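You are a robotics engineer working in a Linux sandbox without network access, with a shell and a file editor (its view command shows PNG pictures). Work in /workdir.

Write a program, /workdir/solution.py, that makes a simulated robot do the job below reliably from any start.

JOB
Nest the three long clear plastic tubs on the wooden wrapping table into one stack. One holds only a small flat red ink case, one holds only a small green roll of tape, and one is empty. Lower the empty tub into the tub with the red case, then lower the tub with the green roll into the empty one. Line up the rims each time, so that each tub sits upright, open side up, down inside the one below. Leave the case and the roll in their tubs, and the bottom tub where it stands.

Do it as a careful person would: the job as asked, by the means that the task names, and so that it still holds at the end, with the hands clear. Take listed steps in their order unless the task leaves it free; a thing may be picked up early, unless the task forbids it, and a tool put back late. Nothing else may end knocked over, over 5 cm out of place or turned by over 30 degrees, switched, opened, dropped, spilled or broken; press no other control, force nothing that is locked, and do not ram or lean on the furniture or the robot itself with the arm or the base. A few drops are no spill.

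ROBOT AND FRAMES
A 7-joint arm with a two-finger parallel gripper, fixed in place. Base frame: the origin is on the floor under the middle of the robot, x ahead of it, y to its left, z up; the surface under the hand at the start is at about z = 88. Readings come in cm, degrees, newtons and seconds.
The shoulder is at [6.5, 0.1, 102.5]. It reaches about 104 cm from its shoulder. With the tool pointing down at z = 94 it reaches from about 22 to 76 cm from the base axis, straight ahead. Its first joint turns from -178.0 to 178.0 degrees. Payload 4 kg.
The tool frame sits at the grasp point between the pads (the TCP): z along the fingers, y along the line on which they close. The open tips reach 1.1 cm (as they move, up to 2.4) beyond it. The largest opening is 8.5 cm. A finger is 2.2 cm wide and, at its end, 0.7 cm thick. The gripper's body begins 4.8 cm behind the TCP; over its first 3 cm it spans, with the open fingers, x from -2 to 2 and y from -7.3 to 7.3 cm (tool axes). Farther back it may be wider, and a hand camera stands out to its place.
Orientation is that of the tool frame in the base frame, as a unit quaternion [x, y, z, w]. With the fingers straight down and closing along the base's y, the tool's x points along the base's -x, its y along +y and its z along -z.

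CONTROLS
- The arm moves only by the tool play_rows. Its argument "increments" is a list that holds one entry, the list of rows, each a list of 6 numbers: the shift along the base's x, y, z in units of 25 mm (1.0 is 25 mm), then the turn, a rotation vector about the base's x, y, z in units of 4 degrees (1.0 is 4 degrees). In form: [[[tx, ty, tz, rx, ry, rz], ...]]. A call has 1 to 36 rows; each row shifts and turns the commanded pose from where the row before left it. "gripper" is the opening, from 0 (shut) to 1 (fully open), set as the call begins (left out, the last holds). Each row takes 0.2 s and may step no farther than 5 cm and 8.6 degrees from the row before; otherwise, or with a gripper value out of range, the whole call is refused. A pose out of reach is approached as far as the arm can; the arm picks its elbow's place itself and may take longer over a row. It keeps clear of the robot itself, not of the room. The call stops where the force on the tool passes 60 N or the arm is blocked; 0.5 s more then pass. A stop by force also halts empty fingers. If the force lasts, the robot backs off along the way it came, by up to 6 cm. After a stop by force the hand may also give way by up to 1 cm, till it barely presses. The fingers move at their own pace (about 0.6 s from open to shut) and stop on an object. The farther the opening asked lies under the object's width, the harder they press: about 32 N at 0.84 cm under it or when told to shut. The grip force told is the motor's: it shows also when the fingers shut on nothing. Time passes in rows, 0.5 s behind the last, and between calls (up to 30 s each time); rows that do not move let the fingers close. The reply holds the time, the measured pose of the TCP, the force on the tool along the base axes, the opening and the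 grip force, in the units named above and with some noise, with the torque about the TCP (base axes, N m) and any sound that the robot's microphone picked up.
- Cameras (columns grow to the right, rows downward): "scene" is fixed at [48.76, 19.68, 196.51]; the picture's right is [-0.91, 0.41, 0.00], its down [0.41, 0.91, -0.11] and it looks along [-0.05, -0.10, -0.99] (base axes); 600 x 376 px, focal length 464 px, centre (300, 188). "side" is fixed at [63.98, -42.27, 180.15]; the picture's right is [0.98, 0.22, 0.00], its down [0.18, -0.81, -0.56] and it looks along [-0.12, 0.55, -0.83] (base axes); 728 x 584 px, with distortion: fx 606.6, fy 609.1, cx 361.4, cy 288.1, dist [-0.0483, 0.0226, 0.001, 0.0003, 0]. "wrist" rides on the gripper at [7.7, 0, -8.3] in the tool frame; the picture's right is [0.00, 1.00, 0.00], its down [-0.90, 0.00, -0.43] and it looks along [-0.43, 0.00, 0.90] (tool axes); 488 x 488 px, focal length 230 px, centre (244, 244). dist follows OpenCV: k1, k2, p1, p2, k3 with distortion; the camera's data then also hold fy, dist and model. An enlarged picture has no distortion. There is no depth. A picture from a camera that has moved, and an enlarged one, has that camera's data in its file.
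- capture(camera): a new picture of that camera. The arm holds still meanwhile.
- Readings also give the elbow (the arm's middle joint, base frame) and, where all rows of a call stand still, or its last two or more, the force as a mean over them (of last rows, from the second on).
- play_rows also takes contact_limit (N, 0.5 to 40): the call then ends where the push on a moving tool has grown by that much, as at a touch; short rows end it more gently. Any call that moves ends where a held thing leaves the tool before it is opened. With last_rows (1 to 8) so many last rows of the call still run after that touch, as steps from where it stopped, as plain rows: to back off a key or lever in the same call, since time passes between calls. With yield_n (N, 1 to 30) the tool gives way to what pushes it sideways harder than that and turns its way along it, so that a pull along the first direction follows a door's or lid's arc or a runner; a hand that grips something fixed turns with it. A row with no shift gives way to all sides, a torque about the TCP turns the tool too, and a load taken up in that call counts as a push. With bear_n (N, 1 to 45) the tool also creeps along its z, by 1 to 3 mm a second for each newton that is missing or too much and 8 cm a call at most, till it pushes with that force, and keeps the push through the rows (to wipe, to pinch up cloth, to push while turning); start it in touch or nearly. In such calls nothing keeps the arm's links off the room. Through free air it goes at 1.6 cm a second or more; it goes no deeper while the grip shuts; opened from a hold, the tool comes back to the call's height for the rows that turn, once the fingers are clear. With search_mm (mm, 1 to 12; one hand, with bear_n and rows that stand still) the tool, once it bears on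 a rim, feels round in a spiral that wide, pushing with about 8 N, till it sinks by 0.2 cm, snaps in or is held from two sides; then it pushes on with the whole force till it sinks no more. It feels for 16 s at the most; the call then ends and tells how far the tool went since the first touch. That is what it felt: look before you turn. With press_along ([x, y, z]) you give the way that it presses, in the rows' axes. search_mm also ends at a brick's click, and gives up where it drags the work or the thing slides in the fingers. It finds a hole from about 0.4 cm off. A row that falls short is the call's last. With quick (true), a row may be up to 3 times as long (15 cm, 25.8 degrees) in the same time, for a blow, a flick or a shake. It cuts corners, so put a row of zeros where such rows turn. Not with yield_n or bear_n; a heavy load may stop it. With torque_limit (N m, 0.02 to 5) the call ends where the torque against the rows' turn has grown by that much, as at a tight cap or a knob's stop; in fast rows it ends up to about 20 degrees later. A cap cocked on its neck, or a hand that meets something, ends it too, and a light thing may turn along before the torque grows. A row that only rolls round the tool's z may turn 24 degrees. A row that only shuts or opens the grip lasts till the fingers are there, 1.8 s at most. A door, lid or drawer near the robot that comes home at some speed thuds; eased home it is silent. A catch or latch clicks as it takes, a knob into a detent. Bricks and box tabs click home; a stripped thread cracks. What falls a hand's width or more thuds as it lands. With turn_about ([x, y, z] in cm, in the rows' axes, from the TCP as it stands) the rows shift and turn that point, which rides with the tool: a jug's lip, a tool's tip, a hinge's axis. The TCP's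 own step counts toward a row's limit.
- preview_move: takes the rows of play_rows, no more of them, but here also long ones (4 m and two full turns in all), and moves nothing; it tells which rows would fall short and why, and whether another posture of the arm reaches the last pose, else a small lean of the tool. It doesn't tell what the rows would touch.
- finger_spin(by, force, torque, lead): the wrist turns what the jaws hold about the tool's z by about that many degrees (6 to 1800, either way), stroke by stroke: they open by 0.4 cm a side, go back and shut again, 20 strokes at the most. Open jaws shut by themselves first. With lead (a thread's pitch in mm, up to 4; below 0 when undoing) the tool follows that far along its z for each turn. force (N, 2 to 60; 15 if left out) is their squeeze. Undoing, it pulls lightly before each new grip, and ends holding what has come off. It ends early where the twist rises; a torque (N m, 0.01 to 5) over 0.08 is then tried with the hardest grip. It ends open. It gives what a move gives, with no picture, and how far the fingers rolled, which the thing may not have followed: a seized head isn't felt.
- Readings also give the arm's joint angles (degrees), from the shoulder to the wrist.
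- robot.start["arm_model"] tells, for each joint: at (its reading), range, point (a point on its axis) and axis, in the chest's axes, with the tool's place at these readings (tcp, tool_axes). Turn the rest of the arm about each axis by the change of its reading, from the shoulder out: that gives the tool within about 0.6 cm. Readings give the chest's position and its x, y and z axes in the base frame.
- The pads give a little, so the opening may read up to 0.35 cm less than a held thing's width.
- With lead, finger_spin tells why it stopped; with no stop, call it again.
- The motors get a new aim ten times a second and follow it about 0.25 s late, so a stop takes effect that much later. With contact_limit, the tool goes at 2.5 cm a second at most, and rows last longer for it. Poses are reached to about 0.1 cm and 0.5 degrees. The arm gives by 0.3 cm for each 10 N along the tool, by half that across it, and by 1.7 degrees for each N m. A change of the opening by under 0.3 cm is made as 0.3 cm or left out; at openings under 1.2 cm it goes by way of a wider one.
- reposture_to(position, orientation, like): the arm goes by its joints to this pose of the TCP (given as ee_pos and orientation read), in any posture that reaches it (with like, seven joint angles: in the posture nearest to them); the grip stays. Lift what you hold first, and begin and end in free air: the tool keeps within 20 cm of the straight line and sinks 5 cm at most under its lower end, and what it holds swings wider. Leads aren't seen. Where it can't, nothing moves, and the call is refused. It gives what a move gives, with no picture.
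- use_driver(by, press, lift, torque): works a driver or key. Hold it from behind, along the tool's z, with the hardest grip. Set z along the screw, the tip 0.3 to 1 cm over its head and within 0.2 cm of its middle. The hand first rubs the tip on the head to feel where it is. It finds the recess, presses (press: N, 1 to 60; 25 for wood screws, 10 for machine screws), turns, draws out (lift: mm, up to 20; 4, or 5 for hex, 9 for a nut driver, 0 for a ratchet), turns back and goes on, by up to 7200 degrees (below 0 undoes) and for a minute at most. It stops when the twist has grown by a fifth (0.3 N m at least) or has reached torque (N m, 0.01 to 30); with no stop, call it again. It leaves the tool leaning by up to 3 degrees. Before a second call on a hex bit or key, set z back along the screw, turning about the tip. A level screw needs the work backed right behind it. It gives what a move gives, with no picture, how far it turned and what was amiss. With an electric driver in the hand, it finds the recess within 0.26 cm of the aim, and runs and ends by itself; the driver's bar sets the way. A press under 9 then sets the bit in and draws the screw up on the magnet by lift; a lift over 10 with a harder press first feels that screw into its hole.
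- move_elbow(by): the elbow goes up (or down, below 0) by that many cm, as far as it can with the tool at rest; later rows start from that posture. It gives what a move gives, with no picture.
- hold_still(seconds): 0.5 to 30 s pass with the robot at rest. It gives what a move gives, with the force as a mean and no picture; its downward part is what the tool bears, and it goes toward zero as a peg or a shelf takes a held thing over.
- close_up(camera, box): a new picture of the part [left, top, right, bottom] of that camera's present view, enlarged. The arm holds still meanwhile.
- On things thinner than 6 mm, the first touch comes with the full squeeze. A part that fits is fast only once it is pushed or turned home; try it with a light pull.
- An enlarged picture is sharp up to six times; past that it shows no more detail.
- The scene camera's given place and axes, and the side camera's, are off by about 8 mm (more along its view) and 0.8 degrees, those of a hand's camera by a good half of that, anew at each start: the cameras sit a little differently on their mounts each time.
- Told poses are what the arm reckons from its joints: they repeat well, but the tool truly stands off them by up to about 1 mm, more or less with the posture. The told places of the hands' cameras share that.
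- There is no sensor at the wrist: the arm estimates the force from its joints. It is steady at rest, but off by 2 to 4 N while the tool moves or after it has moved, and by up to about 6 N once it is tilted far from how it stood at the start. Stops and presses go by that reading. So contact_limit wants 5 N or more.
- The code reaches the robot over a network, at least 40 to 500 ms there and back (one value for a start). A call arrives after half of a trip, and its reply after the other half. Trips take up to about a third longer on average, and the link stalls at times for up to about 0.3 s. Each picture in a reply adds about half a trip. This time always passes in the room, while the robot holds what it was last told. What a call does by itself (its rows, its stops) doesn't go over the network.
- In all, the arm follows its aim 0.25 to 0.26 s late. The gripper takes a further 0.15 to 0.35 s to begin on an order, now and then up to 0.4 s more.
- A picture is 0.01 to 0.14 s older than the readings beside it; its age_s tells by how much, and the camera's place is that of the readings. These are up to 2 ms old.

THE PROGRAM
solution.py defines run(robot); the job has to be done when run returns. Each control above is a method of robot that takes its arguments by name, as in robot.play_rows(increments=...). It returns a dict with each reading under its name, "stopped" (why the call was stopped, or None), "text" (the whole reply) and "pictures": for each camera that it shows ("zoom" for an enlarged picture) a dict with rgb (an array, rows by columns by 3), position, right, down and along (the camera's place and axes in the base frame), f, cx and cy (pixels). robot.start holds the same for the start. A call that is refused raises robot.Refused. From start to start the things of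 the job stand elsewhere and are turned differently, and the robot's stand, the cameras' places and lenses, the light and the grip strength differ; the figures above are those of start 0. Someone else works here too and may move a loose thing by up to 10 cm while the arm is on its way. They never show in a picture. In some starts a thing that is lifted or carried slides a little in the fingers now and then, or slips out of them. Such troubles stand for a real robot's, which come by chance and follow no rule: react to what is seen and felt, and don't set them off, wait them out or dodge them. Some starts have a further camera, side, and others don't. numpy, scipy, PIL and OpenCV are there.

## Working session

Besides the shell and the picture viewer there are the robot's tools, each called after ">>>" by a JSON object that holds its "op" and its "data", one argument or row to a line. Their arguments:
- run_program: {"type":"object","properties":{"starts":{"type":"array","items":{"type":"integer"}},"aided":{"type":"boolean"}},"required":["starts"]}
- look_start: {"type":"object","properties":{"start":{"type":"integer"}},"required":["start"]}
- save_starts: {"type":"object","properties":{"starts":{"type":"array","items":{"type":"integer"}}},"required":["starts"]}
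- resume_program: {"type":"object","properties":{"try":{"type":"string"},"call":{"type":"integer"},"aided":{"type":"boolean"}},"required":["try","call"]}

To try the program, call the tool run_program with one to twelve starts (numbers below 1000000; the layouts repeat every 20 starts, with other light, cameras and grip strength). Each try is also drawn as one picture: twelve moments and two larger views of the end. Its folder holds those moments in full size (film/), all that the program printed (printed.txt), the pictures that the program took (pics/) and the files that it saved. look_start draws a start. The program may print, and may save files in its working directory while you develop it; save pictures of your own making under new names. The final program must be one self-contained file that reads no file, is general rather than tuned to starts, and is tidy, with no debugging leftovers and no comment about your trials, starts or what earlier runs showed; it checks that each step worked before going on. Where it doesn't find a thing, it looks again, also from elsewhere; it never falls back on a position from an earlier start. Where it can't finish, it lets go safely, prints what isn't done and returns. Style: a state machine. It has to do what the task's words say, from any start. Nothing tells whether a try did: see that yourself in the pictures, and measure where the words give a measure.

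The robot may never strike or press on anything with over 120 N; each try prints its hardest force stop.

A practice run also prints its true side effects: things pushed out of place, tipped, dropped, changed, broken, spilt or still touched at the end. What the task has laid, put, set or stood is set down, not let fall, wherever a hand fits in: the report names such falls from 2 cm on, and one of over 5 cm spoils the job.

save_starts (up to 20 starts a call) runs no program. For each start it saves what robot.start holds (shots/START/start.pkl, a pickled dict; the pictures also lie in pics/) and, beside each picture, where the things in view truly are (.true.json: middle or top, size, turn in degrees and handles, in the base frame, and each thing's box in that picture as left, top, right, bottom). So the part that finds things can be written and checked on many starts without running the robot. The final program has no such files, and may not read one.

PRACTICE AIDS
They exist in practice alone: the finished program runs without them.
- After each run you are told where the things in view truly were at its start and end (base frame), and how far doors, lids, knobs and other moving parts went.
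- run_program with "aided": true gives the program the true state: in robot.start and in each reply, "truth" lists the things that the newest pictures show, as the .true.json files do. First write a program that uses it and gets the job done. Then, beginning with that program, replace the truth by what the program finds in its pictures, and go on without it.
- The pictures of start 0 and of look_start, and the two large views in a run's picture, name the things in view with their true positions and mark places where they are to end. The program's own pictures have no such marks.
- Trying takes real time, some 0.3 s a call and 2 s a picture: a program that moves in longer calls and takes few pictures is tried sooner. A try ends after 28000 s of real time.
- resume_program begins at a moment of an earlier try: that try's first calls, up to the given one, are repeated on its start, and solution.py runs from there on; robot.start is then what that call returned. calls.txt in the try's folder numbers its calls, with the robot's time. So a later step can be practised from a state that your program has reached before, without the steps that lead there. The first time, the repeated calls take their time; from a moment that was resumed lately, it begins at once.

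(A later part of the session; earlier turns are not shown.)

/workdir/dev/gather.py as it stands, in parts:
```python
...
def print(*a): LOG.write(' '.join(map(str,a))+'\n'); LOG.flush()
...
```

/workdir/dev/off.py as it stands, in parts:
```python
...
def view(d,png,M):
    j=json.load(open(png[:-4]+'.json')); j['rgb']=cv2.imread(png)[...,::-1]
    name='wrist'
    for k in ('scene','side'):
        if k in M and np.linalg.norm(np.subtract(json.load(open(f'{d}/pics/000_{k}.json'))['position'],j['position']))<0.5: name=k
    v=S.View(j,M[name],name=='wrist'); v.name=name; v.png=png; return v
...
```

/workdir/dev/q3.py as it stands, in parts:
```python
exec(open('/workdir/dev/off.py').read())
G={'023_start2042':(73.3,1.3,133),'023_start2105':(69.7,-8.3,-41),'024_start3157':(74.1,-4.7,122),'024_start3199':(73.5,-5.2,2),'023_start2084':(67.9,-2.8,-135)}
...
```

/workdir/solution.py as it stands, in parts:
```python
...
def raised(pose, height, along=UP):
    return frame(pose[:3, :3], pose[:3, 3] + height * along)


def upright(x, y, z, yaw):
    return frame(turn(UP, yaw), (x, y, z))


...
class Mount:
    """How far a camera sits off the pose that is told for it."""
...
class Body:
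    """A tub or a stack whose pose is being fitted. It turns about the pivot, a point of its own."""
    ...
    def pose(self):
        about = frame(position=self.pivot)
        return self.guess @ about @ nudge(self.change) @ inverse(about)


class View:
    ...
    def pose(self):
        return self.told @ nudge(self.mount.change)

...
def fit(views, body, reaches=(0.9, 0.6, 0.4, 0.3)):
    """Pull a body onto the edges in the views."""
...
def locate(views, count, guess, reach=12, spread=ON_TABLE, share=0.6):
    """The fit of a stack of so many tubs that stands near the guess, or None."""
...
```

View /workdir/dev/a.png

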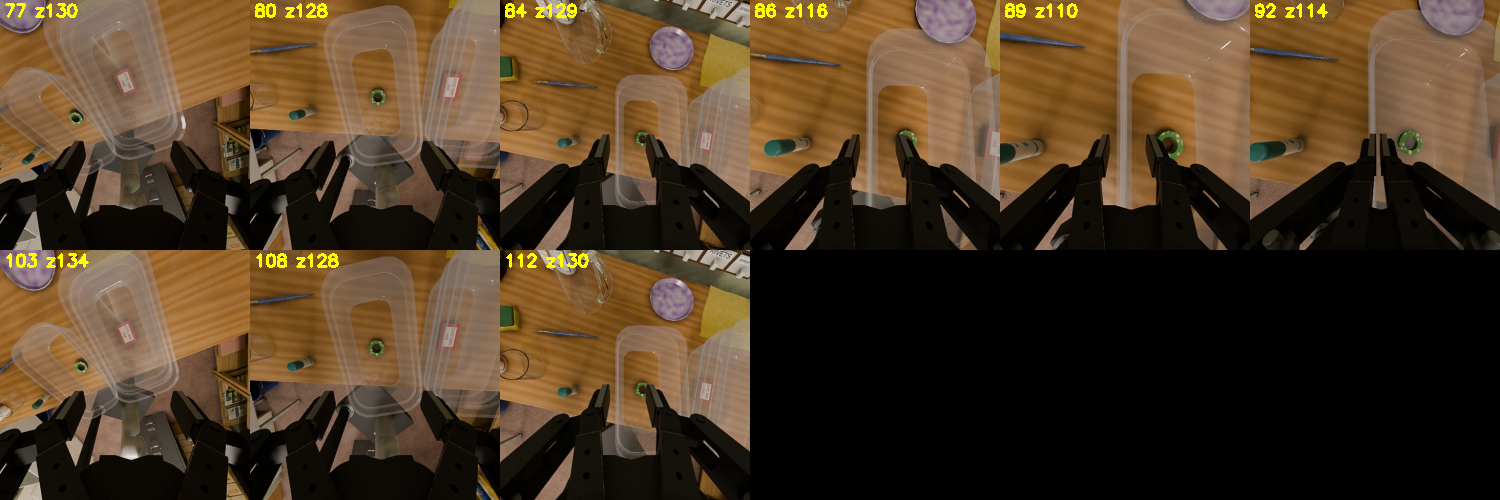

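```bash
cd /workdir && cat > dev/q4.py <<'E'
exec(open('/workdir/dev/off.py').read())
d='/workdir/runs/024_start3073'
M={k:S.Mount(1) for k in ('wrist','scene','side')}
g=S.upright(28.1,30.8,101,58)
before=S.locate([view(d,d+'/pics/089_zoom.png',M)],1,g,spread=S.UNCALIBRATED)
v=view(d,d+'/pics/092_zoom.png',M); v0=view(d,d+'/pics/089_zoom.png',M)
print('camera rose',round(v.told[2,3]-v0.told[2,3],2))
b=S.fit([v0],S.Body(S.TOP_OUTLINES,before.pose,(.5,.5,2,2,2,2)),(0.5,0.4,0.3))
best=max((S.fit([v],S.Body(S.TOP_OUTLINES,S.raised(b.pose,h),(.3,.3,2,2,4,1)),(0.5,0.4,0.3)) for h in np.arange(0,4.6,.5)),key=lambda f:f.hits)
print('tub rose',round(best.pose[2,3]-b.pose[2,3],2),best.hits,round(best.share,2))
ims=[]
for r in sorted(glob.glob('/workdir/runs/024*')):
    im=cv2.imread(sorted(glob.glob(r+'/film/*'))[-1]); 
    f=cv2.imread(r+'/film.png')[400:600,960:1280].copy(); cv2.putText(f,r[-4:],(4,195),0,0.6,(0,255,255),2); ims.append(f)
cv2.imwrite('/workdir/dev/a.png',np.vstack([np.hstack(ims[:5]),np.hstack(ims[5:])]))
E
python3 dev/q4.py; md5sum solution.py runs/024_start3199/solution.py runs/023_start2000/solution.py
```

```text
camera rose 3.91
tub rose -0.32 116 0.74
83a446dddc8b30a182b661ec52bba27c  solution.py
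83a446dddc8b30a182b661ec52bba27c  runs/024_start3199/solution.py
83a446dddc8b30a182b661ec52bba27c  runs/023_start2000/solution.py
```

View /workdir/dev/a.png

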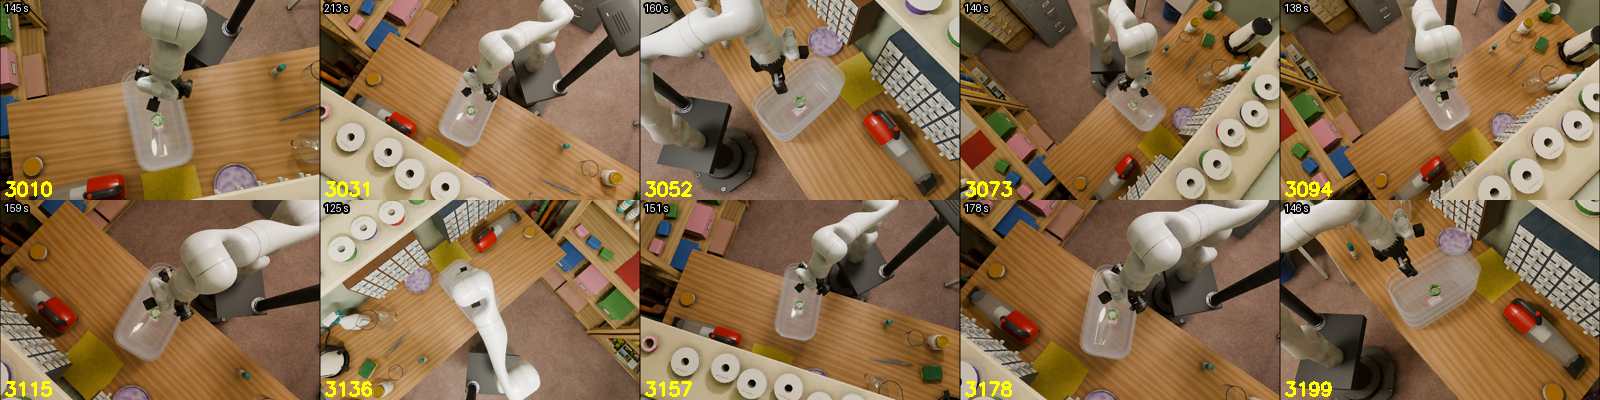

